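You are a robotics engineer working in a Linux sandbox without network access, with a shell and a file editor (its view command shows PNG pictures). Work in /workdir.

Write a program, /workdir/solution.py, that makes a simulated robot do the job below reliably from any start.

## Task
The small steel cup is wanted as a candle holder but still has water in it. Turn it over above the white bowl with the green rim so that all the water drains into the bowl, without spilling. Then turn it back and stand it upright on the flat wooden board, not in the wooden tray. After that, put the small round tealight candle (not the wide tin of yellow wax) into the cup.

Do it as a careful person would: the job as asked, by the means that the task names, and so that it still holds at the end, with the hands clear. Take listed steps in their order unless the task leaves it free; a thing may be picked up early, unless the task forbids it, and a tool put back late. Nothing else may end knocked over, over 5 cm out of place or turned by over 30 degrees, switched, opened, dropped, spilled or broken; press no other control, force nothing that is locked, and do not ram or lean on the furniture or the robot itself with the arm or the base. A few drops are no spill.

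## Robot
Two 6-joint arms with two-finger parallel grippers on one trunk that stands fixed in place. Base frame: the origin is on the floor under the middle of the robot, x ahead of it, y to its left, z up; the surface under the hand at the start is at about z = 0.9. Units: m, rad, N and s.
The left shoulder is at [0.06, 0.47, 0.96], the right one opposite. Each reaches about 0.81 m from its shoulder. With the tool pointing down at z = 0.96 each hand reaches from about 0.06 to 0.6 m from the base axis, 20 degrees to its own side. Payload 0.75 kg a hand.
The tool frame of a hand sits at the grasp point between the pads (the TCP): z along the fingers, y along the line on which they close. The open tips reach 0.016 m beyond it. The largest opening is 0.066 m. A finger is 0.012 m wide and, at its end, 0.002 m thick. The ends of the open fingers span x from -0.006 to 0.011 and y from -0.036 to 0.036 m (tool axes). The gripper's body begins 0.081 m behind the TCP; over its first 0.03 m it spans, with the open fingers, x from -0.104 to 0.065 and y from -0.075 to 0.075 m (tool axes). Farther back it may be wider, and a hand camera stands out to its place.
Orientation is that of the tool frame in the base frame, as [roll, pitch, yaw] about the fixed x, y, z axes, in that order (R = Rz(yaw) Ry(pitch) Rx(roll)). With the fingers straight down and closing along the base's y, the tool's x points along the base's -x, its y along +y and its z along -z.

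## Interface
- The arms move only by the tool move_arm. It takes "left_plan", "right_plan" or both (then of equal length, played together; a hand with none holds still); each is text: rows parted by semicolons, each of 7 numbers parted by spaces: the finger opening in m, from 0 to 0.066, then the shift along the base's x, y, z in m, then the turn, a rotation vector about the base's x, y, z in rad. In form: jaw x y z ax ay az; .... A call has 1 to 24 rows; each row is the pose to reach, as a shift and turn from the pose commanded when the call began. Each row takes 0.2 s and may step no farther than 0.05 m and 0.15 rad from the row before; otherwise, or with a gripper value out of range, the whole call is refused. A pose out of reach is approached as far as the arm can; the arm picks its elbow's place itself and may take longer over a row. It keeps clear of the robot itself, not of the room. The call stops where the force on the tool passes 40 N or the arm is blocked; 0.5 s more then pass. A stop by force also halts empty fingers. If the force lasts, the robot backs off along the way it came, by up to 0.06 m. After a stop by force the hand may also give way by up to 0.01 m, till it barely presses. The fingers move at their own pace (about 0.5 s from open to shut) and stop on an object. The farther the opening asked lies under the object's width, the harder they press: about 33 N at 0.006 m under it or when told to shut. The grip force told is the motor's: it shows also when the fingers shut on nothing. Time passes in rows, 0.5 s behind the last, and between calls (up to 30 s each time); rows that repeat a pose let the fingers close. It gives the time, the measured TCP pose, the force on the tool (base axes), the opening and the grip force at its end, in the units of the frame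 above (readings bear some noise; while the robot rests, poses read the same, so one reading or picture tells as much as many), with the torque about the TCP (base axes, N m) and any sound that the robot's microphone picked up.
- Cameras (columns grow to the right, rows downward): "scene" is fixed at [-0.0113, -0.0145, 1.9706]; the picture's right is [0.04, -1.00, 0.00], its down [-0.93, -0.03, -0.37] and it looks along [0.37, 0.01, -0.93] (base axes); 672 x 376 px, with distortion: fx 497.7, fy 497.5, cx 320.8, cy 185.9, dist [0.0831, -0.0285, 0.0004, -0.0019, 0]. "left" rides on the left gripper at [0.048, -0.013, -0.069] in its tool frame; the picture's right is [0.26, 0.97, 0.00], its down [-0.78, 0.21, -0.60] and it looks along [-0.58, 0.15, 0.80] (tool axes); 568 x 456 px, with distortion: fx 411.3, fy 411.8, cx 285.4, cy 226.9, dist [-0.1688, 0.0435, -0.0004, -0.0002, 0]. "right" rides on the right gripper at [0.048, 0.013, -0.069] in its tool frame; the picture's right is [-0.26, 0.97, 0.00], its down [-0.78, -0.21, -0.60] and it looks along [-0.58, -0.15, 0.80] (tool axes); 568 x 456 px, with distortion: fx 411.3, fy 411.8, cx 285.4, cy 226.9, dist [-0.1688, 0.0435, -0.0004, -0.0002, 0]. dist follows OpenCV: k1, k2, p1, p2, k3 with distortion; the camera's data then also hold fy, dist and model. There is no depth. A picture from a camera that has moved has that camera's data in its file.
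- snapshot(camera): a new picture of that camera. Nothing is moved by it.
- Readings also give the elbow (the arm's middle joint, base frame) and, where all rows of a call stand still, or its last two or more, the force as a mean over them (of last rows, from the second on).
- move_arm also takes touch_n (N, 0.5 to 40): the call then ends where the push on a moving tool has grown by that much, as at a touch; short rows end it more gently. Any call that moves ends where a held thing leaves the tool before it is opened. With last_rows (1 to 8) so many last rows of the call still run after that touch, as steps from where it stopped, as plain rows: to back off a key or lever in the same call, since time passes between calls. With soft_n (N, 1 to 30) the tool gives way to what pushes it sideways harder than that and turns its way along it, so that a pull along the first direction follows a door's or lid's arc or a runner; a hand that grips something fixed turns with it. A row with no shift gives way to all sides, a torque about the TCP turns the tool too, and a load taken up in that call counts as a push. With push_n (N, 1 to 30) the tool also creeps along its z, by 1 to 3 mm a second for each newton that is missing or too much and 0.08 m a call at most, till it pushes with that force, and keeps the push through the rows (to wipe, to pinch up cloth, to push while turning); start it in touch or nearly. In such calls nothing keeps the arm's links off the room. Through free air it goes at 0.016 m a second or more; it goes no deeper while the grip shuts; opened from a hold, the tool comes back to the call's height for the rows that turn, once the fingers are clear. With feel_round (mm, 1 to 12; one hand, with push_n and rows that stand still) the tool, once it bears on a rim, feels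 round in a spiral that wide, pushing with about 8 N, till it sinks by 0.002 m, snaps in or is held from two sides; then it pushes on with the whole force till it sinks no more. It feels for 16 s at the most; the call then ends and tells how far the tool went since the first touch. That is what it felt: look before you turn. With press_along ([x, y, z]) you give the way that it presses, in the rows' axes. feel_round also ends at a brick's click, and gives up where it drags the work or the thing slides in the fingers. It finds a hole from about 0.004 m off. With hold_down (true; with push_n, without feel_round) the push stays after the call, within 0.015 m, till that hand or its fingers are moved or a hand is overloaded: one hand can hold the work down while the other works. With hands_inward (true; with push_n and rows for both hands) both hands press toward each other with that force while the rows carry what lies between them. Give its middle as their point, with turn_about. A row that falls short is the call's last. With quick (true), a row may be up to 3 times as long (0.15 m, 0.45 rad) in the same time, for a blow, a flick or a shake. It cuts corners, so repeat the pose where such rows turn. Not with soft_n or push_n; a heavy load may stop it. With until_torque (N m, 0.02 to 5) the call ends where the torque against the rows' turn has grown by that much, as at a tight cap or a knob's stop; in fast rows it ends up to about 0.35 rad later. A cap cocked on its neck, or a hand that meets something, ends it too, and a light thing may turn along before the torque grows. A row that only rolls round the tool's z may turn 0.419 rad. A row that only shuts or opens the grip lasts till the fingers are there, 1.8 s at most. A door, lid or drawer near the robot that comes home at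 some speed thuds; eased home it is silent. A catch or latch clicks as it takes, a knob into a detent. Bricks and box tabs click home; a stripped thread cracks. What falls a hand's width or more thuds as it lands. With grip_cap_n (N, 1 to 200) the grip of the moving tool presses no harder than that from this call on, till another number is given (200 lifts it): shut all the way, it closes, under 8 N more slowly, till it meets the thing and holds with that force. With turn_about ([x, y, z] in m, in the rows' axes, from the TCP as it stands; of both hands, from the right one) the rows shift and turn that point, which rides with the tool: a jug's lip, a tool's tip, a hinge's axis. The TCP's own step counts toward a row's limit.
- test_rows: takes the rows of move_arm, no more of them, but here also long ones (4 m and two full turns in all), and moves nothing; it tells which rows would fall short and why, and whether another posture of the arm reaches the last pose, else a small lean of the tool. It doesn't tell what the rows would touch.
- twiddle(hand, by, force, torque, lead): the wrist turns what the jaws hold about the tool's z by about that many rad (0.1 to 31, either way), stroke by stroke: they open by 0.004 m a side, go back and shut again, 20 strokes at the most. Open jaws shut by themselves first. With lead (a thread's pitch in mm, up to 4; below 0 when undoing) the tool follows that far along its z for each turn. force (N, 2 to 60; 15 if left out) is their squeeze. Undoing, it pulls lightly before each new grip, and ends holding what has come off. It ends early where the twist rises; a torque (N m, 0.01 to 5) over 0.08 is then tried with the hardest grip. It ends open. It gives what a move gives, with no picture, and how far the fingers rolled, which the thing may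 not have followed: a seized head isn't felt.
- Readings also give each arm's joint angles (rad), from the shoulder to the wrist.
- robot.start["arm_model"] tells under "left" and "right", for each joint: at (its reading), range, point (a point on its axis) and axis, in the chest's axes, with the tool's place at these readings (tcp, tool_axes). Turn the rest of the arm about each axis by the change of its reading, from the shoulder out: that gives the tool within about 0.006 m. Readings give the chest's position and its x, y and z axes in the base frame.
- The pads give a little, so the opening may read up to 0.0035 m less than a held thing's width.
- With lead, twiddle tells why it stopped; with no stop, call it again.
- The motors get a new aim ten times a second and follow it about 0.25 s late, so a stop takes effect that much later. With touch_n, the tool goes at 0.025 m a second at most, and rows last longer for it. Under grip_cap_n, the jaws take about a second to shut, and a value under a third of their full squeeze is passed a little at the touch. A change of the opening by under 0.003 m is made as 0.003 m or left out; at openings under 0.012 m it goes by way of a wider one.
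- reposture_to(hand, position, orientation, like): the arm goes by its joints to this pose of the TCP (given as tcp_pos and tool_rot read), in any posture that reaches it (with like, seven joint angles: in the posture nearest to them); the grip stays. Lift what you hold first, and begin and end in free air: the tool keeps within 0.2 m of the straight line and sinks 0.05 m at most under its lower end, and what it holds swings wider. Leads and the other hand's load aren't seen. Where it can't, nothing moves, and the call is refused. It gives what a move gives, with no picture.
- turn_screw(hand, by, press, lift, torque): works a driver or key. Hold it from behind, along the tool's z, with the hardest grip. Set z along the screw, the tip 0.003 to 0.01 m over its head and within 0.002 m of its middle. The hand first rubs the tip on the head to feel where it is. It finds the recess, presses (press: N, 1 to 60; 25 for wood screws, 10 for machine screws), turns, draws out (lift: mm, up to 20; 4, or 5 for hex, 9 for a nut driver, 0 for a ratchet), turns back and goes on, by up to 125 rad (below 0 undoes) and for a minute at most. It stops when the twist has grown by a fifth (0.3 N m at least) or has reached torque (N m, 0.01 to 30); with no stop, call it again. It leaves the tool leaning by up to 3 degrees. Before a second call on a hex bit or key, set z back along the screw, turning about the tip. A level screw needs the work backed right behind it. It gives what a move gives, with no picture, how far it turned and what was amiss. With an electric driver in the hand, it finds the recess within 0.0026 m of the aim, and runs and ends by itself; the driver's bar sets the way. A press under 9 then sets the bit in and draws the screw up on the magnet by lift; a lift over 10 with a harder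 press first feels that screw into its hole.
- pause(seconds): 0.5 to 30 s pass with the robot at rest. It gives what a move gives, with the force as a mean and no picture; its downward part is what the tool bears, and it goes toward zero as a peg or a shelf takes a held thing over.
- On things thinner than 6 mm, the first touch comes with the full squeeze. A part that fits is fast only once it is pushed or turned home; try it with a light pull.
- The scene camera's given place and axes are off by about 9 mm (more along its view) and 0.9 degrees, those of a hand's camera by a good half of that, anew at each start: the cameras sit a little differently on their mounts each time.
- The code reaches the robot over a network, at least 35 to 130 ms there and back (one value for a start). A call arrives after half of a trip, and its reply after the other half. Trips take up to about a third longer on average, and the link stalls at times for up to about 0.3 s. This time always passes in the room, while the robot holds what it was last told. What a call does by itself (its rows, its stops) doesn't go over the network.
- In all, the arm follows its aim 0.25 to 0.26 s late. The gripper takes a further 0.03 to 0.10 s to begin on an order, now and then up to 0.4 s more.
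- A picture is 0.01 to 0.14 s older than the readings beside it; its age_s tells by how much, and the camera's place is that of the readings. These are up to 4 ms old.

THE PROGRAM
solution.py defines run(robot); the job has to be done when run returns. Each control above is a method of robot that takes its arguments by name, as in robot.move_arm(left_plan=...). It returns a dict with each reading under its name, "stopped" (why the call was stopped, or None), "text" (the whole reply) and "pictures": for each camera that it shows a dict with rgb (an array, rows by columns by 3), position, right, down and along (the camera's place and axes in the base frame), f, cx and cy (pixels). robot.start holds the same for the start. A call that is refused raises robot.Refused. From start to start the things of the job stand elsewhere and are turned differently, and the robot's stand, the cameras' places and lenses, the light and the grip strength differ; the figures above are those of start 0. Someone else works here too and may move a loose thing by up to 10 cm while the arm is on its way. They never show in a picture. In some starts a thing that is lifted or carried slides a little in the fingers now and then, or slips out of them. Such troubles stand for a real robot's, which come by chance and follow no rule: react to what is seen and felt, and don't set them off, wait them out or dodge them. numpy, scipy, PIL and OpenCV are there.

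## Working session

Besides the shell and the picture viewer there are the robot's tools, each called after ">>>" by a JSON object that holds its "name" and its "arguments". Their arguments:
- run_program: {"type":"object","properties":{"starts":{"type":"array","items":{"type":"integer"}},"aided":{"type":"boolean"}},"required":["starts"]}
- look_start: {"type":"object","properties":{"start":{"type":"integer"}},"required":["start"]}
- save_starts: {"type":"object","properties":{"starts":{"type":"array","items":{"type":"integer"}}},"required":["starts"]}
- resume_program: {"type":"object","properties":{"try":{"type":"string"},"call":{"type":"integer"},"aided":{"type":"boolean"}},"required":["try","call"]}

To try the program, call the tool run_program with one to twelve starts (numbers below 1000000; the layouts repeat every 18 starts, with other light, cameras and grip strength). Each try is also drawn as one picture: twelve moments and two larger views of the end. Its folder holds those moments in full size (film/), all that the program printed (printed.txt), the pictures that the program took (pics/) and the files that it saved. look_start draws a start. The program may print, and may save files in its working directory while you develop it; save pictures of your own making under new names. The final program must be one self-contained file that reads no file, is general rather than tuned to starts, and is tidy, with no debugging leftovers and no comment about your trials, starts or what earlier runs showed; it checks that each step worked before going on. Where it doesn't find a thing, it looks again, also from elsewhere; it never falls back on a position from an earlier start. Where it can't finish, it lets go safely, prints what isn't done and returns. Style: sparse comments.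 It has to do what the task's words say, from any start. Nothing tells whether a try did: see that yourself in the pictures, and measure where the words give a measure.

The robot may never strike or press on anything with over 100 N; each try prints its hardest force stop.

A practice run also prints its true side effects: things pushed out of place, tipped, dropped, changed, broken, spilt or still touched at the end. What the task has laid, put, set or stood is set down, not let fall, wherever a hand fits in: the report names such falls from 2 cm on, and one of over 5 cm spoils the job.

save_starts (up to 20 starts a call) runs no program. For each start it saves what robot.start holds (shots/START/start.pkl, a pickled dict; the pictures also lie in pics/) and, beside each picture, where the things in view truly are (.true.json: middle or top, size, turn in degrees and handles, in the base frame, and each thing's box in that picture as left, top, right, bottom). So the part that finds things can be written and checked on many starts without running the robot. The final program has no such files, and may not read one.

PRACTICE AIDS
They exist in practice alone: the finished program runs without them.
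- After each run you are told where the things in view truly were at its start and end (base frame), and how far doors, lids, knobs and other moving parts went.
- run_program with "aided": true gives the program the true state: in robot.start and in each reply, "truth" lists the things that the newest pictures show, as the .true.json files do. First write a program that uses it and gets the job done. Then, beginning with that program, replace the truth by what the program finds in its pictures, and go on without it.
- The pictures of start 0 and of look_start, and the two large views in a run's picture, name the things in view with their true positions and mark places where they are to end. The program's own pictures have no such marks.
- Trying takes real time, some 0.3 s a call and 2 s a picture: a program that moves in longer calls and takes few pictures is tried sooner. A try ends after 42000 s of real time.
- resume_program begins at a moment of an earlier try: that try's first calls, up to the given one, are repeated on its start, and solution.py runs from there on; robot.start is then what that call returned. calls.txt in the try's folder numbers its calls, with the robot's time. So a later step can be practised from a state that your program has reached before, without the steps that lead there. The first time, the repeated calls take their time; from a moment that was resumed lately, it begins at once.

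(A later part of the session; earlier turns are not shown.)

```bash
cd /workdir/dev && cat parts/d_fit.py parts/e_kin.py parts/f_room.py
```

```text
def finger_outline(opening):
    """Points along both fingertips' outlines in the tool frame, with the edges' directions."""
    steps = np.linspace(0, 1, 10)[None, :, None]
    points = (FINGER_EDGES[:, :1] * (1 - steps) + FINGER_EDGES[:, 1:] * steps).reshape(-1, 3) + [0, opening / 2, 0]
    along = np.repeat(FINGER_EDGES[:, 1] - FINGER_EDGES[:, 0], 10, 0)
    mirror = np.array([1, -1, 1])
    return np.r_[points * mirror, points], np.r_[along * mirror, -along]


def fit_mount(view, opening):
    """How far the camera sits from its given place, from the fingertips; the view is in tool axes."""
    bright = cv2.GaussianBlur(view.rgb.max(2).astype(np.float32), (0, 0), 0.8)
    points, along = finger_outline(opening)
    tangent = view.project(points + 0.01 * along) - view.project(points)
    normal = unit(np.c_[tangent[:, 1], -tangent[:, 0]])
    steps = np.arange(-0.017, 0.0171, 0.001)
    offsets = np.stack(np.meshgrid(steps, steps, steps[::2] * 1.2), -1).reshape(-1, 3) @ view.axes.T
    pixels = view.project(points[None] - offsets[:, None])
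    tone = np.log(bright + 25)
    contrast = np.clip(sample(tone, pixels + 4 * normal) - sample(tone, pixels - 4 * normal), 0, 0.8)
    offset = offsets[contrast.mean(1).argmax()]
    for reach in (6, 3):
        across = np.arange(-reach, reach + 0.01, 0.25)
        pixels = view.project(points - offset)
        profile = sample(bright, pixels[:, None] + across[None, :, None] * normal[:, None])
        weight = np.gradient(profile, axis=1).clip(0) ** 3 + 1e-9
        edge = pixels + ((weight * across).sum(1) / weight.sum(1))[:, None] * normal
        fit = least_squares(lambda o: ((view.project(points - o) - edge) * normal).sum(1), offset,
                            loss="cauchy", f_scale=0.7, x_scale=0.001)
        offset = fit.x
    return offset, float(np.mean(np.abs(fit.fun) < 1.2))


Sighting = namedtuple("Sighting", "top axis support shown")


def outline_model(thing, eye, both=False):
    """Edge points and their directions about the middle of a thing's top, for an eye in the same frame.

    Of the two edges of the cup's rim it has the one that mostly shows better, or `both`."""
    around = ring(112 if thing is BOWL else 56)
    tangents = np.cross(UP, around)
    taper = (thing.radius - thing.foot) / thing.height
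    facing = (eye - thing.radius * around) @ -UP * taper + ((eye - thing.radius * around) * around).sum(1)
    walled = facing > 0
    radii = np.full(len(around), thing.radius)
    if thing is CUP:
        grazing = abs(eye[2]) < 0.75 * np.linalg.norm(eye)
        radii[walled | grazing] = CUP_MOUTH
    open_to_view = walled | (eye[2] > 0.12 * np.linalg.norm(eye))
    points, directions = [(around * radii[:, None])[open_to_view]], [tangents[open_to_view]]
    if both:
        points.append(around * (thing.radius + CUP_MOUTH - radii)[:, None])
        directions.append(tangents)
    if thing is not BOWL:
        points.append(around[walled] * thing.foot - UP * thing.height)
        directions.append(tangents[walled])
    reach = np.hypot(*eye[:2])
    share = (thing.radius + taper * eye[2]) / max(reach, 1e-6)
    if thing is not BOWL and abs(share) < 0.7:
        depths = np.arange(0.004, thing.height - 0.002, 0.003)[:, None]
        for angle in np.arctan2(eye[1], eye[0]) + np.arccos(share) * np.array([-1, 1]):
            out = np.array([np.cos(angle), np.sin(angle), 0])
            points.append(out * (thing.radius - taper * depths) - UP * depths)
            directions.append(np.tile(-out * taper - UP, (len(depths), 1)))
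    return np.concatenate(points), np.concatenate(directions)


def spread(steps):
    return np.arange(-steps, steps + 1) / max(steps, 1)


class Outline:
    """A round thing's edges in a hand picture. A state is the middle of its top and two angles of lean.

    The guess of the top's middle may be off by about `height` along the axis, that of the axis by about `lean`."""

    def __init__(self, view, thing, guess, axis, lean, height):
        self.view, self.thing, self.guess, self.lean, self.height = view, thing, guess, lean, height
        level = unit(np.cross(axis, guess - view.position) + 1e-7 * view.axes[:, 0])
        self.upright = np.c_[level, np.cross(axis, level), axis]
        features = colour_features(view.rgb, 1.3)
        if thing is BOWL:
            features = features[..., :1] - 0.5 * features[..., 1:].sum(-1, keepdims=True)
        self.slopes = [slope.reshape(features.shape) for slope in gradients(features)]
        self.inner = cv2.erode(view.free, np.ones((7, 7), np.uint8), borderValue=0).astype(np.float32)

    def frame(self, state):
        return turn(self.upright[:, :2] @ state[3:], 1) @ self.upright

    def model(self, state, both=False):
        return outline_model(self.thing, (self.view.position - state[:3]) @ self.frame(state), both)

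    def drawn(self, state, model):
        """The model's pixels and normals; those of a rim point inward."""
        frame = self.frame(state)
        points = state[:3] + model[0] @ frame.T
        pixels = self.view.project(points)
        tangent = unit(self.view.project(points + 0.001 * model[1] @ frame.T) - pixels)
        return pixels, np.c_[tangent[:, 1], -tangent[:, 0]]

    def contrast(self, by_col, by_row, normal_col, normal_row):
        """How much more the colour changes across an edge than along it. The bowl must be whiter inside."""
        across = by_col * normal_col + by_row * normal_row
        across = across[..., 0] if self.thing is BOWL else np.linalg.norm(across, axis=-1)
        return (across - np.linalg.norm(by_row * normal_col - by_col * normal_row, axis=-1)).clip(0)

    def candidates(self, search):
        """Slides outlines of many sizes and leans over the picture; gives the best few that differ."""
        view = self.view
        sight, distance = unit(self.guess - view.position), np.linalg.norm(self.guess - view.position)
        radius = self.thing.radius / distance * view.focal[0]
        step = int(np.clip(radius / 24, 3, 7))
        reach = int(search / distance * view.focal[0] / step) + 1
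        border = reach + 150
        layers = []
        for angle in np.arange(24 if self.thing is BOWL else 12) * np.pi / 12:
            size = self.contrast(*self.slopes, np.float32(np.cos(angle)), np.float32(np.sin(angle)))
            edge = np.where(self.inner > 0, size / (size + (0.04 if self.thing is BOWL else 0.012)), 0.3)
            edge = cv2.blur(cv2.dilate(edge.astype(np.float32), np.ones((step, step), np.uint8)), (step, step))
            layers.append(np.pad(edge[::step, ::step], border, constant_values=0.3))
        slant = 1 - (sight @ self.upright[:, 2]) ** 2
        sizes = min((self.height + search * slant) / distance, 0.24)
        scales = 1 + sizes * spread(int(sizes / 0.03) + 1)
        leans = 1.3 * self.lean * spread(round(self.lean * max(slant, 0.5 * (self.thing is CUP)) * radius / step / 1.1))
        trials = []
        for scale, tilt, roll in product(scales, leans, leans):
            state = np.r_[view.position + sight * distance * scale, tilt, roll]
            pixels, normals = self.drawn(state, self.model(state))
            kinds = np.round(np.arctan2(normals[:, 1], normals[:, 0]) / (np.pi / 12)).astype(int) % len(layers)
            cells = np.round(pixels / step).astype(int) + border - reach
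            cells = np.clip(cells, 0, np.array(layers[0].shape[::-1]) - 2 * reach - 1)
            score = sum(layers[k][r:r + 2 * reach + 1, c:c + 2 * reach + 1] for k, (c, r) in zip(kinds, cells))
            row, col = np.unravel_index(score.argmax(), score.shape)
            moved = view.ray(view.project(state[:3]) + step * np.array([col - reach, row - reach]))
            state[:3] = view.position + moved * distance * scale
            trials.append((score[row, col] / len(kinds), state))
        chosen = []
        for _, state in sorted(trials, key=lambda trial: -trial[0]):
            if all(np.linalg.norm(state[:3] - other[:3]) > 0.08 * distance * len(chosen) / 5 for other in chosen):
                chosen.append(state)
        return chosen[:5]

    def refine(self, state, spans, both=False):
        """Draws the outline to the edges within each span of pixels in turn. Gives the state, the share of
        the outline in sight that lies on edges, and the share in sight."""
        eye = self.view.position
        for span in spans:
            model = self.model(state, both)
            across = np.arange(-span, span + 0.01, 0.5)
            pixels, normals = self.drawn(state, model)
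            probes = pixels[:, None] + across[None, :, None] * normals[:, None]
            slopes = [sample(slope, probes).reshape(*probes.shape[:2], -1) for slope in self.slopes]
            size = self.contrast(*slopes, *normals.T[..., None, None])
            size = size * sample(self.inner, probes) * np.exp(-0.5 * (across / span) ** 2)
            weight = size ** 4 + 1e-20
            edge = pixels + ((weight * across).sum(1) / weight.sum(1))[:, None] * normals
            trust = size.max(1) / (size.max(1) + 0.008)

            def misfit(trial):
                off = ((self.drawn(trial, model)[0] - edge) * normals).sum(1) * trust
                rise = (trial[:3] - eye) @ self.frame(trial)[:, 2] - (self.guess - eye) @ self.upright[:, 2]
                return np.r_[off / (1 + off ** 2) ** 0.25, 2.5 * trial[3:] / self.lean, 5 * rise / self.height]
            state = least_squares(misfit, state, x_scale=[0.001] * 3 + [0.02] * 2, max_nfev=6).x
        pixels = self.drawn(state, model)[0]
        shown = sample(self.inner, pixels) > 0.5
        near = np.abs(((pixels - edge) * normals).sum(1)) < spans[-1] / 1.5
        return state, float(np.sum(trust * near * shown) / max(shown.sum(), 20)), float(shown.mean())


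def fit_round(view, thing, guess, search, axis=UP, lean=0.08, height=0.015):
    """Fits a round thing to a hand picture; its top may be up to `search` beside the guess."""
    outline = Outline(view, thing, guess, axis, lean, height)
    fits = [outline.refine(state, (12, 9, 7, 5, 3)) for state in outline.candidates(search)]
    state, support, shown = max(fits, key=lambda fit: fit[1] * fit[2] ** 0.2)
    sight = np.r_[state[:3] - view.position, 0, 0]
    if thing is CUP and -unit(sight[:3]) @ axis > 0.7:
        # From above, taking one edge of the rim for the other would put the cup a twentieth off in distance.
        fits = [outline.refine(state + share * sight, (3, 2, 1.5), True) for share in 0.05 * spread(3)]
        state = max(fits, key=lambda fit: fit[1] * fit[2] ** 0.2)[0]
    return Sighting(state[:3], outline.frame(state)[:, 2], support, shown)


def credible(seen, guess):
    expected = np.linalg.norm(seen.top - guess) < 0.006
    return seen.support > (0.56 if expected else 0.69) and seen.shown > 0.14 and abs(seen.top[2] - guess[2]) < 0.03


# ---------------------------------------------------------------- the arm's geometry

def tool_axes(heading, pitch, roll=0.0):
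    """The tool pointing along a heading, pitched down from level and rolled about its own z."""
    return turn(UP, heading) @ turn([0, 1, 0], np.pi / 2 + pitch) @ turn(UP, roll)


def swing(start, end):
    """The least turn that takes one direction to another."""
    normal = np.cross(start, end)
    return turn(unit(normal), np.arctan2(np.linalg.norm(normal), start @ end))


def ahead_of(axes):
    return unit(np.cross(axes[:, 1], UP))


def eased(count):
    share = np.arange(1, count + 1) / count
    return share * share * (3 - 2 * share)


JOINT_RANGE = np.array([[-2.4, -0.1, 0.5, -2.8, 0.25, -2.8], [2.4, 2.7, 2.6, 2.8, 2.0, 2.8]])
SPAN = 0.585


class Linkage:
    """Elbow-up kinematics. Joints: heading, upper arm's rise, elbow's bend, forearm roll, wrist bend, hand roll."""

    def __init__(self, model, chest):
        points = np.array(model["point"])
        self.shoulder = points[1] + np.round(chest, 2)
        self.upper = np.linalg.norm(points[3] - points[1])
        self.fore = np.linalg.norm(points[5] - points[3])
        self.hand = np.linalg.norm(np.array(model["tcp"]) - points[5])

    def heading(self, point):
        return np.arctan2(point[1] - self.shoulder[1], point[0] - self.shoulder[0])

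    def joints(self, position, axes):
        wrist = position - self.hand * axes[:, 2] - self.shoulder
        span = np.clip(np.linalg.norm(wrist), 0.05, self.upper + self.fore - 1e-6)
        heading = np.arctan2(wrist[1], wrist[0])
        bend = np.arccos((span ** 2 - self.upper ** 2 - self.fore ** 2) / (2 * self.upper * self.fore))
        rise = np.arctan2(wrist[2], np.hypot(*wrist[:2]))
        rise += np.arctan2(self.fore * np.sin(bend), self.upper + self.fore * np.cos(bend))
        m = tool_axes(heading, bend - rise).T @ axes
        return np.array([heading, rise, bend, np.arctan2(m[1, 2], m[0, 2]),
                         np.arccos(np.clip(m[2, 2], -1, 1)), np.arctan2(m[2, 1], -m[2, 0])])

    def strain(self, position, axes):
        """0 for an easy posture, 1 at the end of a joint's range, infinite beyond."""
        joints = self.joints(position, axes)
        slack = np.minimum(joints - JOINT_RANGE[0], JOINT_RANGE[1] - joints).min()
        return np.inf if slack < 0 else max(1 - slack / 0.3, 0) ** 2

    def within_reach(self, position, axes):
        """The position, drawn in on its level as far as the arm's length demands."""
        wrist = position - self.hand * axes[:, 2] - self.shoulder
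        excess = np.hypot(*wrist[:2]) - np.sqrt(max(SPAN ** 2 - wrist[2] ** 2, 0.01))
        return position - max(excess, 0) * unit(wrist * [1, 1, 0])

    def links(self, joints):
        """Elbow, wrist, TCP and the tool's axes."""
        heading, rise, bend, twist, flex, roll = joints
        forearm = tool_axes(heading, bend - rise)
        elbow = self.shoulder + self.upper * tool_axes(heading, -rise)[:, 2]
        wrist = elbow + self.fore * forearm[:, 2]
        axes = forearm @ turn(UP, twist) @ turn([0, 1, 0], flex) @ turn(UP, roll)
        return elbow, wrist, wrist + self.hand * axes[:, 2], axes



def block(xs, ys, zs):
    """Points over a box, about 0.025 apart."""
    spans = [np.linspace(a, b, int(np.ceil(abs(b - a) / 0.025)) + 1) for a, b in (xs, ys, zs)]
    return np.stack(np.meshgrid(*spans), -1).reshape(-1, 3)


def finger(opening, side):
    back = np.repeat([0, 0.015, 0.04, 0.07, 0.097], 4)
    half = np.tile([-1, 1, -1, 1], 5) * (0.005 + 0.2 * back)
    thick = np.tile([0, 0, 1, 1], 5) * (0.0015 + 0.42 * back)
    return np.c_[0.004 + half, side * (opening / 2 + thick), 0.016 - back]


HAND_BODY = (block((-0.04, 0.04), (-0.078, 0.078), (-0.111, -0.081)),
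             block((-0.115, -0.03), (-0.025, 0.025), (-0.15, -0.081)),
             block((0.04, 0.074), (-0.033, 0.033), (-0.099, -0.063)),
             np.concatenate([0.045 * ring(8) - UP * back for back in (0.13, 0.165, 0.2, 0.235)]))


def hand_parts(opening):
    """Convex parts of the hand as points in the tool frame."""
    return (finger(opening, -1), finger(opening, 1)) + HAND_BODY


def round_points(thing, top, axis=UP):
    across = unit(np.cross(axis, [0.1, 1, 0]))
    around = ring(12)[:, :2] @ [across, np.cross(axis, across)]
    return np.r_[top + thing.radius * around, top + thing.foot * around - thing.height * axis]


# The point of the tool that is brought onto a thing's axis, and how far under the thing's top.
GRIPS = {CUP: (np.array([0.003, 0, 0.002]), 0.020), TEALIGHT: (np.array([0.0045, 0, 0.016]), 0.011)}


class Held:
    """A thing in the fingers: its top and axis in the tool frame, and the tool's axes that keep it upright."""

    def __init__(self, thing, top, axis):
        self.thing, self.top, self.axis = thing, top, axis
        self.pitch = np.arctan2(-axis[2], -axis[0])
        self.stance = tool_axes(0, self.pitch)

    def pose(self, top, heading):
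        axes = turn(UP, heading) @ self.stance
        return top - axes @ self.top, axes

    def points(self):
        return round_points(self.thing, self.top, self.axis)

    def secure(self):
        pad, planned = GRIPS[self.thing]
        depth = (self.top - pad) @ self.axis
        return 0.3 * planned < depth < 1.7 * planned and np.linalg.norm(self.top - depth * self.axis - pad) < 0.01


# ---------------------------------------------------------------- what stands in the way

def board_margin(board, points):
    """How far inside the board's edges the points lie."""
    local = (points[..., :2] - board.top[:2]) @ turn(UP, board.yaw)[:2, :2]
    return (BOARD_SIZE / 2 - np.abs(local)).min(-1)


def distance_to(mask):
    """How far each cell is outside the mask; below zero inside it."""
    outside, inside = (cv2.distanceTransform(part.astype(np.uint8), cv2.DIST_L2, 5) for part in (~mask, mask))
    return (outside - inside) * CELL


class Room:
    """Where the things of the job are, and how far each spot of the map is from the clutter around them."""

    def __init__(self):
        self.tops = {}
        self.board = None
        self.origin = MAP[0, 0]
        self.bare = self.low = self.tall = None

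    def chart(self, view):
        table, things = find_clutter(view)
        known = board_margin(self.board, MAP) > -0.012
        for thing, top in self.tops.items():
            known |= np.linalg.norm(MAP - top[:2], axis=-1) < thing.radius + 0.025
        things &= ~known
        self.origin = MAP[0, 0]
        self.bare = distance_to(~table | things)
        self.low = distance_to(opened(things, 5))
        self.tall = distance_to(opened(things & (MAP_X > BACK)[:, None], 11))

    def shift(self, by):
        self.tops = {thing: top + by for thing, top in self.tops.items()}
        self.board = Board(self.board.top + by, self.board.yaw)
        self.origin = self.origin + by[:2]

    def lookup(self, chart, points):
        cells = (points[:, :2] - self.origin) / CELL
        return ndimage.map_coordinates(chart, cells.T, order=0, mode="nearest")

    def gaps(self, points, without):
        """For each obstacle, how far the points are beside it and above it."""
        layers = [(np.zeros(len(points)), TABLE),
                  (-board_margin(self.board, points), self.board.top[2]),
                  (self.lookup(self.low, points), TABLE + 0.06),
                  (self.lookup(self.tall, points), TABLE + 0.35)]
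        layers += [(np.linalg.norm((points - top)[:, :2], axis=1) - thing.radius, top[2])
                   for thing, top in self.tops.items() if thing not in without]
        return np.array([beside for beside, _ in layers]), np.array([points[:, 2] - top for _, top in layers])

    def crowding(self, points, *without):
        """From 0 with room to spare to over 1 at a touch; the table and the board don't count."""
        clear = np.maximum(*self.gaps(points, without))[2:].min()
        return max(1 - clear / 0.035, 0) ** 2

    def headroom(self, points, margin, *without):
        """The least height of the points over anything that is within `margin` of them sideways."""
        beside, above = self.gaps(points, without)
        return above[beside < margin].min()
```

```bash
cd /workdir/dev && cat parts/g_arm.py parts/h_plan.py
```

```text
# ---------------------------------------------------------------- moving an arm

CARRY = 1.04
BRISK, GENTLE, SLOW = 0.2, 0.11, 0.045
BALL = np.r_[ring(8), [UP, -UP]]


class Arm:
    """Moves by joint paths, aiming each joint past its goal by what friction holds back."""

    def __init__(self, robot, side):
        self.robot, self.side = robot, side
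        self.linkage = Linkage(robot.start["arm_model"][side], robot.start["chest position"])
        self.read(robot.start)
        self.aim = self.joints.copy()
        self.learnt = np.zeros((2, 6))
        self.mount = np.zeros(3)
        self.window = 1 if side == "left" else -1  # the side of the tool's y on which the camera sees past a load
        self.jaw = OPEN
        self.held = None
        self.source = None  # where the held thing's top was, and the heading from which it was taken

    def read(self, reply):
        self.position = np.array(reply[self.side + "_tcp_pos"], float)
        self.axes = Rotation.from_euler("xyz", reply[self.side + "_tool_rot"]).as_matrix()
        self.width = float(reply[self.side + "_grip_width"])
        self.joints = self.linkage.joints(self.position, self.axes)

    def friction(self, joints):
        """Reading minus aim of each joint while it rises and while it falls."""
        lever = apart(self.linkage.links(joints)[1], self.linkage.shoulder)
        return np.array([[-0.003, -0.072 * lever, 0.003, -0.004, -0.010, -0.005],
                         [0.003, 0.008, 0.021, 0.004, 0.005, 0.005]])

    def resting_aim(self):
        """The aim under which no joint creeps."""
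        return self.joints - (self.friction(self.joints) + self.learnt).mean(0)

    def send(self, aims, **options):
        poses = [self.linkage.links(self.aim)[2:] + (self.aim,)]
        for aim in aims:
            (before, was, last), (position, axes) = poses[-1], self.linkage.links(aim)[2:]
            parts = int(max(np.linalg.norm(position - before) / 0.047, np.linalg.norm(rotvec(axes @ was.T)) / 0.14)) + 1
            for step in np.linspace(last, aim, parts + 1)[1:]:
                poses.append(self.linkage.links(step)[2:] + (step,))
        for first in range(0, len(poses) - 1, 24):
            (origin, base, _), *part = poses[first:first + 25]
            rows = [np.r_[self.jaw, position - origin, rotvec(axes @ base.T)] for position, axes, _ in part]
            plan = "; ".join(" ".join(f"{value:.5f}" for value in row) for row in rows)
            reply = self.robot.move_arm(**{self.side + "_plan": plan}, **options)
            self.read(reply)
            self.aim = part[-1][2]
            if reply["stopped"]:
                self.aim = self.resting_aim()
                raise Trouble(f"the {self.side} arm {reply['stopped']}")
            if self.held and self.empty():
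                raise Trouble(f"the {self.held.thing.name} is not in the fingers")

    def follow(self, path, learn=True):
        at, lag = self.joints, self.joints - self.aim
        sense = np.zeros(6)
        aims = []
        for joints in path:
            moved = np.abs(joints - at) > 0.0015
            sense = np.where(moved, np.sign(joints - at), sense)
            at = np.where(moved, joints, at)
            rising, falling = self.friction(joints) + self.learnt
            lag = np.where(sense > 0, rising, np.where(sense < 0, falling, lag))
            aims.append(joints - lag)
        self.send(aims)
        if learn:
            found = np.clip(self.joints - self.aim - self.friction(self.joints), -0.025, 0.025)
            self.learnt = np.where([sense > 0, sense < 0], found, self.learnt)

    def line(self, start, end, speed):
        shift, spin = end[0] - start[0], rotvec(end[1] @ start[1].T)
        seconds = 1.5 * max(np.linalg.norm(shift) / speed, np.linalg.norm(spin) / min(5 * speed, 0.65))
        poses = [(start[0] + share * shift, turn(spin, share) @ start[1]) for share in eased(int(seconds / 0.2) + 2)]
        return [self.linkage.joints(self.linkage.within_reach(*pose), pose[1]) for pose in poses]

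    def move(self, *poses, speed=BRISK, within=None):
        """Goes straight from pose to pose, and corrects until it is `within` that distance of the last."""
        path = []
        for start, end in zip(((self.position, self.axes),) + poses, poses):
            leg = self.line(start, end, speed)
            if path and len(path) + len(leg) > 22:
                self.follow(path)
                path = []
            path += leg
        self.follow(path)
        goal = self.linkage.links(path[-1])[2]
        for _ in range(3):
            if within is None or np.linalg.norm(self.position - goal) < within:
                break
            self.follow(path[-1:])
        if np.linalg.norm(self.position - goal) > 0.03:
            raise Trouble(f"the {self.side} arm is held back")

    def travel(self, position, axes, speed=BRISK, within=None):
        """Goes to a pose, above everything low on the table."""
        poses = [(position, axes)]
        if apart(position, self.position) > 0.03:
            if position[2] < CARRY - 0.012:
                poses.insert(0, (np.r_[position[:2], CARRY], axes))
            if self.position[2] < CARRY - 0.012:
                poses.insert(0, (np.r_[self.position[:2], CARRY], self.axes))
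        self.move(*poses, speed=speed, within=within)

    def lower(self, depth):
        """Sinks in small steps until the hand stays behind its aim; tells whether it does."""
        start, axes = self.position, self.axes
        for drop in np.arange(0.005, depth + 0.005, 0.005):
            self.follow([self.linkage.joints(start - UP * (drop - back), axes) for back in (0.0025, 0)], learn=False)
            if self.position[2] > start[2] - drop + 0.0045:
                return True
        return False

    def grip(self, opening, force=200):
        self.held = None
        if opening != self.jaw or abs(opening - self.width) > 0.003:
            if np.abs(self.resting_aim() - self.aim).max() > 0.003:
                self.send([self.resting_aim()])
            self.jaw = opening
            self.send([self.aim], grip_cap_n=force)

    def empty(self):
        return self.width < 0.008

    def park(self, speed):
        """Rests above its own side of the table, keeping a load upright; tells whether it had to move."""
        home = self.linkage.shoulder + [0.24, 0, 0.2], tool_axes(0, np.pi / 2)
        if self.held:
            home = np.r_[self.linkage.shoulder[:2] * [1, 0.8] + [0.26, 0], CARRY], self.held.stance
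        if np.linalg.norm(self.position - home[0]) < 0.03:
            return False
        self.travel(*home, speed=speed)
        return True

    def points(self, position, axes, opening, held=None):
        """The hand, what it holds and the forearm's underside at a pose."""
        elbow, wrist = self.linkage.links(self.linkage.joints(position, axes))[:2]
        hand = np.concatenate(hand_parts(opening) + ((held.points(),) if held else ()))
        return np.r_[position + hand @ axes.T, np.linspace(wrist, elbow, 8) - 0.04 * UP]

    def hide_from(self, view):
        elbow, wrist = self.linkage.links(self.joints)[:2]
        for part in hand_parts(self.width) + ((self.held.points(),) if self.held else ()):
            view.hide(((self.position + part @ self.axes.T)[:, None] + 0.015 * BALL).reshape(-1, 3))
        for a, b in ((self.linkage.shoulder, elbow), (elbow, wrist)):
            view.hide(np.r_[a + 0.06 * BALL, b + 0.06 * BALL])

    def picture(self):
        return View(self.robot.snapshot(camera=self.side)["pictures"][self.side])

    def calibrate(self):
        view = self.picture()
        view.position, view.axes = (view.position - self.position) @ self.axes, self.axes.T @ view.axes
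        offset, share = fit_mount(view, self.width)
        if share > 0.5:
            self.mount = offset
        return share > 0.5

    def view(self):
        view = self.picture()
        view.position = view.position + self.axes @ self.mount
        for side in (-1, 1):
            view.hide(self.position + finger(self.width, side) @ self.axes.T)
        return view

    def look(self, thing, guess, search, axis=UP, **spread):
        """A sighting of the thing near the guess, or None."""
        view = self.view()
        if self.held:
            view.hide(self.position + (self.held.points()[:, None] + 0.0015 * BALL).reshape(-1, 3) @ self.axes.T)
        seen = fit_round(view, thing, guess, search, axis, **spread)
        return seen if credible(seen, guess) else None

    def check_hold(self):
        """Measures how the thing lies in the fingers, where it may have slid or swung."""
        held, view, closing = self.held, self.view(), self.axes[:, 1]
        top, axis = self.position + self.axes @ held.top, self.axes @ held.axis
        # The tealight is too squat for its lean to show.
        sightings = [fit_round(view, held.thing, top, 0.014, axis, lean=0.15 if held.thing is CUP else 0.03)]
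        if held.thing is CUP and sightings[0].support < 0.8:
            pad = self.position + self.axes @ GRIPS[held.thing][0]
            for swung in (turn(closing, angle) for angle in 0.6 * spread(2)):
                sightings.append(fit_round(view, held.thing, pad + swung @ (top - pad) - 0.008 * UP, 0.022, swung @ axis))
        sightings = [seen for seen in sightings if credible(seen, top)
                     and abs((seen.top - self.position) @ closing) < 0.006 and abs(seen.axis @ closing) < 0.2]
        if sightings:
            seen = max(sightings, key=lambda seen: seen.support - 4 * np.linalg.norm(seen.top - top))
            axis = seen.axis if seen.axis @ axis < np.cos(0.09) else axis
            self.held = Held(held.thing, (seen.top - self.position) @ self.axes, axis @ self.axes)

    def levelled(self, point, up):
        """Where a point truly is, given how the upright shows: the hand's readings leave out some lean."""
        return self.position + swing(up, UP) @ (point - self.position)

# ---------------------------------------------------------------- planning

SLEWS = np.radians([0, 15, -15, 30, -30, 45, -45, 60, -60])
POUR_TILTS = np.radians(np.arange(0, 161, 10))

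Choice = namedtuple("Choice", "cost value")
NO_CHOICE = Choice(np.inf, None)


def cheapest(choices):
    return min(choices, key=lambda choice: choice.cost, default=NO_CHOICE)


def planned_hold(thing, pitch):
    stance = tool_axes(0, pitch)
    pad, depth = GRIPS[thing]
    return Held(thing, pad + depth * UP @ stance, UP @ stance)


def approach(thing, top, axes, up=UP):
    """TCP positions for a far look, a near look, just before the grasp and at the grasp."""
    pad, depth = GRIPS[thing]
    grasp = top - depth * up - axes @ pad
    if thing is CUP:
        return top + axes @ [0.015, 0, -0.08], top + axes @ [0.012, 0, -0.04], grasp - 0.024 * ahead_of(axes), grasp
    return top + axes @ [0.02, 0, -0.085], top + axes @ [0, 0, -0.045], grasp + 0.014 * up, grasp


def best_heading(arm, room, held, top):
    """The heading from which the hand best takes or leaves a thing at this top."""
    choices = []
    for slew in SLEWS:
        heading = arm.linkage.heading(top) + slew
        position, axes = held.pose(top, heading)
        stops = approach(held.thing, top, axes)[1:3] + (position,)
        cost = max(arm.linkage.strain(stop, axes) for stop in stops) + 0.5 * slew ** 2
        if cost < cheapest(choices).cost:
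            points = np.concatenate([arm.points(stop, axes, OPEN) for stop in stops[1:]])
            choices.append(Choice(cost + 4 * room.crowding(points, held.thing), heading))
    return cheapest(choices)


def pour_poses(arm, room, held, side, slew, drift):
    """Tool poses that tip the cup toward `side` of the fingers, low over the bowl, or None if out of reach.

    Tipping swings the tool round; all but the share `drift` of that is undone, to spare the wrist."""
    bowl = room.tops[BOWL]
    toward = turn(UP, side)[:, 0]
    lip = held.top + CUP.radius * toward @ held.stance
    poses = []
    for tilt in POUR_TILTS:
        tipped = turn(np.cross(UP, toward), tilt) @ held.stance
        heading = turn(UP, arm.linkage.heading(bowl) + slew - (1 - drift) * np.arctan2(tipped[1, 2], tipped[0, 2]))
        axes = heading @ tipped
        # Water may run back along the wall, so the cup's foot has to be over the bowl as well as its lip.
        lead = np.interp(tilt, np.radians([90, 135]), [0.018, -0.012])
        position = bowl + lead * heading @ toward - axes @ lip
        position[2] += bowl[2] + 0.012 - (position + held.points() @ axes.T)[:, 2].min()
        position[2] += max(0.022 - room.headroom(arm.points(position, axes, 2 * CUP.radius), 0.02, CUP), 0)
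        if arm.linkage.strain(position, axes) == np.inf:
            return None
        poses.append((position, axes))
    heights = np.array([position[2] for position, _ in poses])
    heights = np.maximum(heights, ndimage.gaussian_filter1d(heights, 1, mode="nearest"))
    return [(np.r_[position[:2], height], axes) for (position, axes), height in zip(poses, heights)]


def bowl_lookout(arm, room, axes):
    """The pose from which the hand's camera sees the bowl beside the cup."""
    return np.r_[room.tops[BOWL][:2], CARRY] - 0.06 * ahead_of(axes) - 0.075 * arm.window * axes[:, 1], axes


def best_pour(arm, room, held):
    if not held.secure():
        return NO_CHOICE
    choices = []
    for sense, side, slew, drift in product((1, -1), np.radians([45, 58, 70]), np.radians([0, 14, 28]), (0.2, 0.45, 0.7)):
        way = (-sense * side, sense * slew, drift)
        poses = pour_poses(arm, room, held, *way)
        if poses is None:
            continue
        jump = np.abs(np.diff([arm.linkage.joints(*pose) for pose in poses], axis=0)).max()
        fall = np.mean([position[2] for position, _ in poses[5:10]]) - room.tops[BOWL][2] - 0.05
        poses.append(bowl_lookout(arm, room, poses[0][1]))
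        cost = max(arm.linkage.strain(*pose) for pose in poses) + 4 * max(jump - 0.25, 0) + 30 * fall
        cost += 2 * (side - 0.9) ** 2 - 0.3 * drift
        if jump < 0.6 and cost < cheapest(choices).cost:
            points = np.concatenate([arm.points(*pose, 2 * CUP.radius) for pose in poses[::2] + poses[-1:]])
            choices.append(Choice(cost + 4 * room.crowding(points, CUP, BOWL), way))
    return cheapest(choices)


def distances(spots, point):
    return np.linalg.norm((spots - point)[:, :2], axis=1)


def best_spot(arm, room, held, spots, costs, spacing, later=lambda top: 0):
    """The top position and heading for setting the held thing down on one of the spots."""
    best, costs = NO_CHOICE, costs.copy()
    while costs.min() < best.cost:
        index = costs.argmin()
        top = spots[index] + held.thing.height * UP
        way = best_heading(arm, room, held, top)
        if costs[index] + way.cost < best.cost:
            best = cheapest([best, Choice(costs[index] + way.cost + later(top), (top, way.value))])
        costs[distances(spots, top) < spacing] = np.inf
    return best


def board_spot(arm, room, held, filler):
    """A place well inside the board's edges that the arm `filler` reaches from above."""
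    grid = np.array([[x, y, 0] for x in np.linspace(-0.07, 0.07, 11) for y in np.linspace(-0.028, 0.028, 5)])
    spots = room.board.top + grid @ turn(UP, room.board.yaw).T
    beyond = np.maximum(distances(spots, filler.linkage.shoulder) - 0.49, 0)
    return best_spot(arm, room, held, spots, 60 * beyond + 1.2 * ((grid[:, :2] / [0.07, 0.035]) ** 2).sum(1), 0.01)


def free_spot(arm, room, held, start, later=lambda top: 0):
    """A bare place on the table or the board for leaving the thing for a while, not far from `start`."""
    spots = np.array([[x, y, TABLE] for x in np.arange(0.2, 0.56, 0.012) for y in np.arange(-0.42, 0.43, 0.012)])
    margin = board_margin(room.board, spots)
    spots[margin > 0, 2] += BOARD_HEIGHT
    space = np.where(margin > 0, margin, np.minimum(room.lookup(room.bare, spots), -margin))
    for thing, top in room.tops.items():
        if thing is not held.thing:
            space = np.minimum(space, distances(spots, top) - thing.radius)
    space -= held.thing.radius
    costs = 2 * distances(spots, start) + 3 * np.maximum(1 - space / 0.045, 0) ** 2
    return best_spot(arm, room, held, spots, np.where(space > 0.012, costs, np.inf), 0.028, later)


def best_insertion(arm, room, held):
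    """The heading for bringing the tealight into the cup; a leaning hand gets in less deep."""
    way = best_heading(arm, room, held, room.tops[CUP] + 0.025 * UP)
    return Choice(way.cost + 2 * abs(held.pitch - np.pi / 2), way.value)
```

```bash
cd /workdir/dev && cat parts/i_job.py
```

```text
# ---------------------------------------------------------------- the job

PITCHES = {CUP: np.radians([45, 50, 55, 60, 68]), TEALIGHT: np.radians([90, 80, 72])}
GRIP_FORCE = {CUP: 200, TEALIGHT: 12}
WIDE = 0.055  # how far a hand may find a thing from where the scene camera showed it
REGRIP_COST = 2.5
PATIENCE = 10


class Job:
    def __init__(self, robot):
        self.robot = robot
        self.arms = [Arm(robot, "left"), Arm(robot, "right")]
        self.room = Room()
        self.shift = np.zeros(3)  # from where the scene camera shows things to where the hands find them
        self.doubt = np.zeros(3)  # a further shift, large and so far seen only once
        self.board_view = None
        self.todo = [self.prepare, self.empty_cup, self.stand_cup, self.insert_tealight, self.confirm]

    def other(self, arm):
        return self.arms[arm is self.arms[0]]

    def holder(self, thing):
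        return next((arm for arm in self.arms if arm.held and arm.held.thing is thing), None)

    def nearest(self, point):
        return min(self.arms, key=lambda arm: apart(arm.linkage.shoulder, point))

    def pace(self, arm):
        return GENTLE if arm.held and self.empty_cup in self.todo else BRISK

    # Looking

    def scene(self):
        view = View(self.robot.snapshot(camera="scene")["pictures"]["scene"], fixed=True)
        view.position = view.position + self.shift
        for arm in self.arms:
            arm.hide_from(view)
        return view

    def views(self):
        """The scene camera's view with the hands out of the way, then views from the free hands."""
        for arm in self.arms:
            arm.park(self.pace(arm))
        yield self.scene()
        for arm in self.arms:
            for heading in () if arm.held else (0.9, 0.45, 1.3, 0.0):
                axes = tool_axes(-arm.window * heading, np.pi / 2)
                arm.move((arm.linkage.shoulder + 0.3 * ahead_of(axes) + 0.2 * UP, axes))
                yield arm.view()
            arm.park(self.pace(arm))

    def notice(self, view, thing, within=np.inf):
        """Notes where the thing shows in the view, if `within` that distance of its last place."""
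        room = self.room
        if thing is Board:
            if self.board_lies(view):
                return True
            board = find_board(view, 1 if view.fixed else 3) if within == np.inf else None
            if board:
                room.board, self.board_view = board, view if view.fixed else None
            return board is not None
        tops = []
        for top in find_round(view, thing):
            raised = top + BOARD_HEIGHT * (view.position - top) / (view.position[2] - top[2])
            top = raised if room.board and board_margin(room.board, raised) > 0 else top
            if all(apart(top, at) > other.radius for other, at in room.tops.items() if other.radius > thing.radius):
                if view.fixed or fit_round(view, thing, top, 0.01).support > 0.72:
                    tops.append(top)
        for reach in (min(within, 0.03), min(within, 0.13), within):
            for top in tops:
                if reach == np.inf or thing in room.tops and apart(top, room.tops[thing]) < reach:
                    room.tops[thing] = top
                    return True
        return False

    def survey(self, *wanted):
        """Makes sure where the things are that no hand holds."""
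        view = self.scene()
        missing = [thing for thing in wanted if not self.holder(thing) and not self.notice(view, thing, 0.03)]
        for view in self.views() if missing else ():
            missing = [thing for thing in missing if not self.notice(view, thing)]
            if not missing:
                break
        if missing:
            raise Trouble("can't find the " + " or the ".join(getattr(thing, "name", "board") for thing in missing))

    def register(self, thing, top):
        """Notes where a hand has seen the thing. Unless it may have been moved, all the rest is shifted along."""
        by = np.r_[(top - self.room.tops[thing])[:2], 0]
        if np.linalg.norm(by) < 0.028 or apart(by, self.doubt) < 0.018:
            self.shift, self.doubt = self.shift + by, np.zeros(3)
            self.room.shift(by)
        else:
            self.doubt = by
        self.room.tops[thing][:2] = top[:2]

    def board_lies(self, view):
        """Whether the board's grain and edges show where they did."""
        if not view.fixed or self.board_view is None:
            return False
        self.board_view.position = view.position
        return likeness(self.board_view, view, board_margin(self.room.board, MAP) > -0.01) > 0.4

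    def cup_stands(self):
        self.survey(Board, CUP)
        return not self.holder(CUP) and board_margin(self.room.board, self.room.tops[CUP]) > CUP.radius

    def tealight_inside(self, arm):
        """Looks into the standing cup with a free hand."""
        rim, up = self.room.tops[CUP], UP
        holds = [planned_hold(TEALIGHT, pitch) for pitch in PITCHES[TEALIGHT]]
        cost, heading, held = min(((*best_insertion(arm, self.room, held), held) for held in holds), key=lambda way: way[0])
        if heading is None:
            raise Trouble("the cup is out of reach")
        axes = turn(UP, heading) @ held.stance
        for search, back in ((WIDE, [0.015, 0, -0.075]), (0.015, [-0.004, 0, -0.042])):
            arm.travel(rim + axes @ back, axes, speed=GENTLE)
            arm.grip(OPEN)
            seen = arm.look(CUP, rim, search, up)
            if seen is None or seen.axis[2] < np.cos(0.25):
                raise Trouble("the cup does not stand where it was")
            rim, up = seen.top, unit(up + seen.axis)
        self.room.tops[CUP] = rim
        return arm.look(TEALIGHT, rim - 0.028 * up, 0.006, up, lean=0.05, height=0.006) is not None

    # Taking and leaving

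    def close_in(self, arm, thing, level):
        """Brings the open fingers before the thing, look by look; gives its top, its axis and the tool's axes."""
        top, up, axes = self.room.tops[thing], UP, level
        arm.travel(approach(thing, top, axes)[0], axes)
        for search in (WIDE, 0.02, 0.02, 0.02, 0.02):
            seen = arm.look(thing, top, search, up)
            if seen is None:
                raise Trouble(f"the {thing.name} is not where it was seen")
            settled = search < WIDE and np.linalg.norm(seen.top - top) < 0.007
            top, up = seen.top, unit(up + seen.axis)
            axes = swing(UP, up) @ level
            near, before = approach(thing, top, axes, up)[1:3]
            if settled:
                arm.move((before, axes), speed=SLOW, within=0.003)
                seen = arm.look(thing, top, 0.012, up)
                if seen and np.linalg.norm(seen.top - top) < 0.012:
                    return seen.top, up, axes
            arm.move((near, axes), speed=GENTLE, within=0.004)
        raise Trouble(f"the {thing.name} can't be made out")

    def pick(self, arm, thing, stance, heading):
        arm.grip(OPEN)
        top, up, axes = self.close_in(arm, thing, turn(UP, heading) @ stance)
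        self.register(thing, top)
        before, grasp = approach(thing, top, axes, up)[2:]
        if abs((before - arm.position) @ axes[:, 1]) > (0.0015 if thing is CUP else 0.003):
            arm.move((before, axes), speed=SLOW, within=0.002)
        arm.move((grasp, axes), speed=SLOW, within=0.002)
        arm.grip(0, GRIP_FORCE[thing])
        if not 1.5 * thing.radius < arm.width < 2.2 * thing.radius:
            arm.grip(OPEN)
            raise Trouble(f"the fingers did not close on the {thing.name}")
        arm.held, arm.source = Held(thing, (top - arm.position) @ arm.axes, up @ arm.axes), (top, heading)
        del self.room.tops[thing]
        arm.move((arm.position + 0.025 * UP, axes), speed=SLOW)
        arm.check_hold()
        if not arm.held.secure():
            self.set_down(arm, top, heading)
            raise Trouble(f"the {thing.name} did not sit well in the fingers")

    def set_down(self, arm, top, heading):
        far = apart(top, arm.position + arm.axes @ arm.held.top) > 0.03
        above = np.r_[top[:2], CARRY + 0.015 if far else top[2] + 0.035]
        arm.travel(*arm.held.pose(above, heading), speed=self.pace(arm))
        arm.check_hold()
        arm.move(arm.held.pose(top + 0.018 * UP, heading), speed=0.7 * GENTLE, within=0.004)
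        if board_margin(self.room.board, top) > 0 and self.board_view and not self.board_lies(self.scene()):
            raise Trouble("the board has been moved")
        pitch = arm.held.pitch
        arm.check_hold()
        held = arm.held
        if abs(held.pitch - pitch) > 0.1:
            arm.move(held.pose(top + 0.018 * UP, heading), speed=0.7 * GENTLE, within=0.004)
        if not arm.lower(0.055):
            raise Trouble(f"nothing bears the {held.thing.name}")
        top, axes = arm.position + arm.axes @ held.top, arm.axes
        arm.grip(OPEN)
        self.room.tops[held.thing] = top
        near, before = approach(held.thing, top, axes)[1:3]
        arm.move((before + 0.004 * UP, axes), (near + 0.01 * UP, axes), speed=0.7 * GENTLE)
        seen = arm.look(held.thing, top, 0.02)
        if seen is None or seen.axis[2] < np.cos(0.25):
            raise Trouble(f"the {held.thing.name} does not stand where it was left")
        self.room.tops[held.thing] = seen.top

    def put_aside(self, arm):
        self.set_down(arm, *(free_spot(arm, self.room, arm.held, arm.position).value or arm.source))

    def bring(self, thing, use, later=lambda arm, held: 0):
        """Gets the thing into a hand for which the planner `use` finds a way, if need be by way of the table."""
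        room = self.room
        for arm in self.arms:
            if arm.held and arm.held.thing is not thing:
                self.put_aside(arm)
        holds = [planned_hold(thing, pitch) for pitch in PITCHES[thing]]
        uses = {(arm, held): use(arm, room, held).cost for arm in self.arms for held in holds}
        uses = {grasp: cost + later(*grasp) if cost < np.inf else cost for grasp, cost in uses.items()}
        least = min(uses.values())
        if least == np.inf:
            raise Trouble(f"the place for the {thing.name} is out of reach")

        def retake(top):
            best = np.inf
            for (arm, held), cost in sorted(uses.items(), key=lambda item: item[1]):
                if cost < best:
                    best = min(best, cost + best_heading(arm, room, held, top).cost)
            return best - least

        def onward(arm, held, cost, start):
            """The cost of going on with this hold, with the spot for a change of grip if that is better."""
            if cost < least + REGRIP_COST:
                return Choice(cost, None)
            spot = free_spot(arm, room, held, start, retake)
            return cheapest([Choice(cost, None), Choice(least + REGRIP_COST + spot.cost, spot.value)])

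        for _ in range(3):
            if self.holder(thing) is None:
                best, top = NO_CHOICE, room.tops[thing]
                ways = {grasp: best_heading(grasp[0], room, grasp[1], top) for grasp in uses}
                for (arm, held), way in sorted(ways.items(), key=lambda item: item[1].cost + uses[item[0]]):
                    if way.cost + min(uses[arm, held], least + REGRIP_COST) < best.cost:
                        cost = way.cost + onward(arm, held, uses[arm, held], top).cost
                        best = cheapest([best, Choice(cost, (arm, thing, held.stance, way.value))])
                if best.value is None:
                    raise Trouble(f"no hand can get the {thing.name} to its place")
                self.other(best.value[0]).park(BRISK)
                self.pick(*best.value)
            arm = self.holder(thing)
            direct = use(arm, room, arm.held)
            spot = onward(arm, arm.held, direct.cost - 1, arm.position).value
            if spot is None and direct.value is not None:
                return arm, direct.value
            self.set_down(arm, *(spot or arm.source))
        raise Trouble(f"no way for the {thing.name} was found")

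    def board_spot(self, arm, room, held):
        return board_spot(arm, room, held, self.nearest(room.board.top))

    def pour(self, arm, poses):
        """Turns the cup over through the poses, lets it drain and turns it back."""
        arc = np.cumsum([0] + [np.linalg.norm(rotvec(b[1] @ a[1].T)) for a, b in zip(poses, poses[1:])])
        path = CubicSpline(arc, [arm.linkage.joints(*pose) for pose in poses])

        def sweep(end):
            steps = np.linspace(0, arc[-1], 100)
            start = steps[np.linalg.norm(path(steps) - arm.joints, axis=1).argmin()]
            arm.follow(path(np.linspace(start, end, int(abs(end - start) / 0.125) + 2)[1:]))

        arm.move(poses[0], speed=GENTLE)
        try:
            sweep(arc[np.searchsorted(POUR_TILTS, 2.05)])
            sweep(arc[-1])
            arm.read(self.robot.pause(seconds=1.5))
            arm.check_hold()
            if arm.empty() or (arm.axes @ arm.held.axis)[2] > np.cos(2.2):
                raise Trouble("the cup did not turn over")
            self.todo.remove(self.empty_cup)
        finally:
            sweep(0)
        self.robot.pause(seconds=1)

    def let_in(self, arm, rim, heading):
        """Lowers the tealight as far into the cup as the fingers can open there, and lets it go."""
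        held = arm.held
        position, axes = held.pose(rim, heading)
        inside = position + (rim - position - axes @ GRIPS[TEALIGHT][0]) * UP - 0.002 * UP
        arm.move((inside + 0.009 * UP, axes), speed=SLOW, within=0.002)
        for rise in (0, 0.005, 0.01):
            arm.move((inside + rise * UP, axes), speed=SLOW)
            if arm.position[2] > inside[2] + rise + 0.006:
                raise Trouble("the tealight does not go in")
            arm.grip(arm.width + 0.005, GRIP_FORCE[TEALIGHT])
            # Closing again shows whether it has gone, and keeps the fingers from catching the cup.
            arm.grip(TEALIGHT.radius, GRIP_FORCE[TEALIGHT])
            if arm.width < 1.6 * TEALIGHT.radius:
                return arm.move((inside + 0.03 * UP, axes), speed=SLOW)
            arm.held = held
        raise Trouble("the fingers can't open in the cup")

    # The steps

    def prepare(self):
        """find the things"""
        for arm in self.arms:
            arm.park(BRISK)
            arm.calibrate()
        self.survey(Board, BOWL, CUP, TEALIGHT)
        self.room.chart(self.scene())

    def empty_cup(self):
        """empty the cup into the bowl"""
        room = self.room
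        self.survey(BOWL, CUP)
        arm, way = self.bring(CUP, best_pour, lambda arm, held: min(self.board_spot(arm, room, held).cost, REGRIP_COST))
        arm.travel(*bowl_lookout(arm, room, pour_poses(arm, room, arm.held, *way)[0][1]), speed=GENTLE)
        for search in (WIDE, 0.02, 0.02, 0.02):
            arm.check_hold()
            seen = arm.look(BOWL, room.tops[BOWL], search)
            if seen is None:
                raise Trouble("the bowl is not where it was seen")
            bowl = arm.levelled(seen.top, seen.axis)
            settled = search < WIDE and apart(bowl, room.tops[BOWL]) < 0.012
            self.register(BOWL, bowl)
            poses = pour_poses(arm, room, arm.held, *way)
            if poses is None or not arm.held.secure():
                raise Trouble("the cup can't be turned over as it is held")
            if settled and np.linalg.norm(rotvec(poses[0][1] @ arm.axes.T)) < 0.1:
                return self.pour(arm, poses)
            position, axes = poses[0]
            arm.move((position + 0.01 * UP - 0.025 * ahead_of(axes), axes), speed=GENTLE, within=0.006)
        raise Trouble("the bowl can't be made out")

    def stand_cup(self):
        """stand the cup on the board"""
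        if self.holder(CUP):
            self.holder(CUP).check_hold()
        if self.cup_stands():
            return
        arm, spot = self.bring(CUP, self.board_spot)
        self.set_down(arm, *spot)
        arm.park(BRISK)
        if not self.cup_stands():
            raise Trouble("the cup is not well on the board")

    def insert_tealight(self):
        """put the tealight into the cup"""
        room = self.room
        if not self.cup_stands():
            self.todo.insert(0, self.stand_cup)
            raise Trouble("the cup has left its place on the board")
        if TEALIGHT not in room.tops and not self.holder(TEALIGHT) and self.tealight_inside(self.nearest(room.tops[CUP])):
            return
        self.survey(TEALIGHT)
        arm, heading = self.bring(TEALIGHT, best_insertion)
        rim, up, axes = room.tops[CUP], UP, turn(UP, heading) @ arm.held.stance
        arm.travel(rim - axes @ [0.02, 0.065 * arm.window, 0.085], axes)
        for search, height in ((WIDE, 0.04), (0.02, 0.028), (0.012, 0.028), (0.012, 0.028), (0.012, 0.028)):
            arm.check_hold()
            seen = arm.look(CUP, rim, search, up)
            if seen is None:
                raise Trouble("the cup is not where it was seen")
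            up = unit(up + seen.axis)
            rim = room.tops[CUP] = arm.levelled(seen.top, up)
            if search < 0.02 and apart(rim, arm.position + arm.axes @ arm.held.top) < 0.004:
                break
            arm.move(arm.held.pose(rim + height * UP, heading), speed=GENTLE, within=0.002)
        else:
            raise Trouble("the tealight does not come over the cup")
        self.let_in(arm, rim, heading)
        if not self.tealight_inside(arm):
            raise Trouble("the tealight does not show in the cup")

    def confirm(self):
        """check the result"""
        for arm in self.arms:
            arm.park(BRISK)
        if not self.cup_stands():
            self.todo.insert(0, self.stand_cup)
            raise Trouble("the cup has left its place on the board")

    # When something goes wrong

    def recover(self):
        """Takes stock of the hands and withdraws those that hold nothing."""
        reply = self.robot.pause(seconds=0.8)
        for arm in self.arms:
            arm.read(reply)
            if arm.held is None or arm.empty():
                arm.held = None
                arm.park(BRISK)
                arm.grip(OPEN)

    def give_up(self):
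        for arm in self.arms:
            if arm.held:
                attempt(self.robot, lambda: self.put_aside(arm))
        attempt(self.robot, self.recover)
        print("Not done:", "; ".join(step.__doc__ for step in self.todo))


def attempt(robot, action):
    """Tells whether the action went through."""
    try:
        action()
        return True
    except (Trouble, robot.Refused) as trouble:
        print(trouble)
        return False


def run(robot):
    job = Job(robot)
    setbacks = 0
    while job.todo:
        step = job.todo[0]
        if attempt(robot, step):
            job.todo = [later for later in job.todo if later != step]
            continue
        setbacks += 1
        if setbacks > PATIENCE:
            return job.give_up()
        attempt(robot, job.recover)
    print("The job is done.")
```

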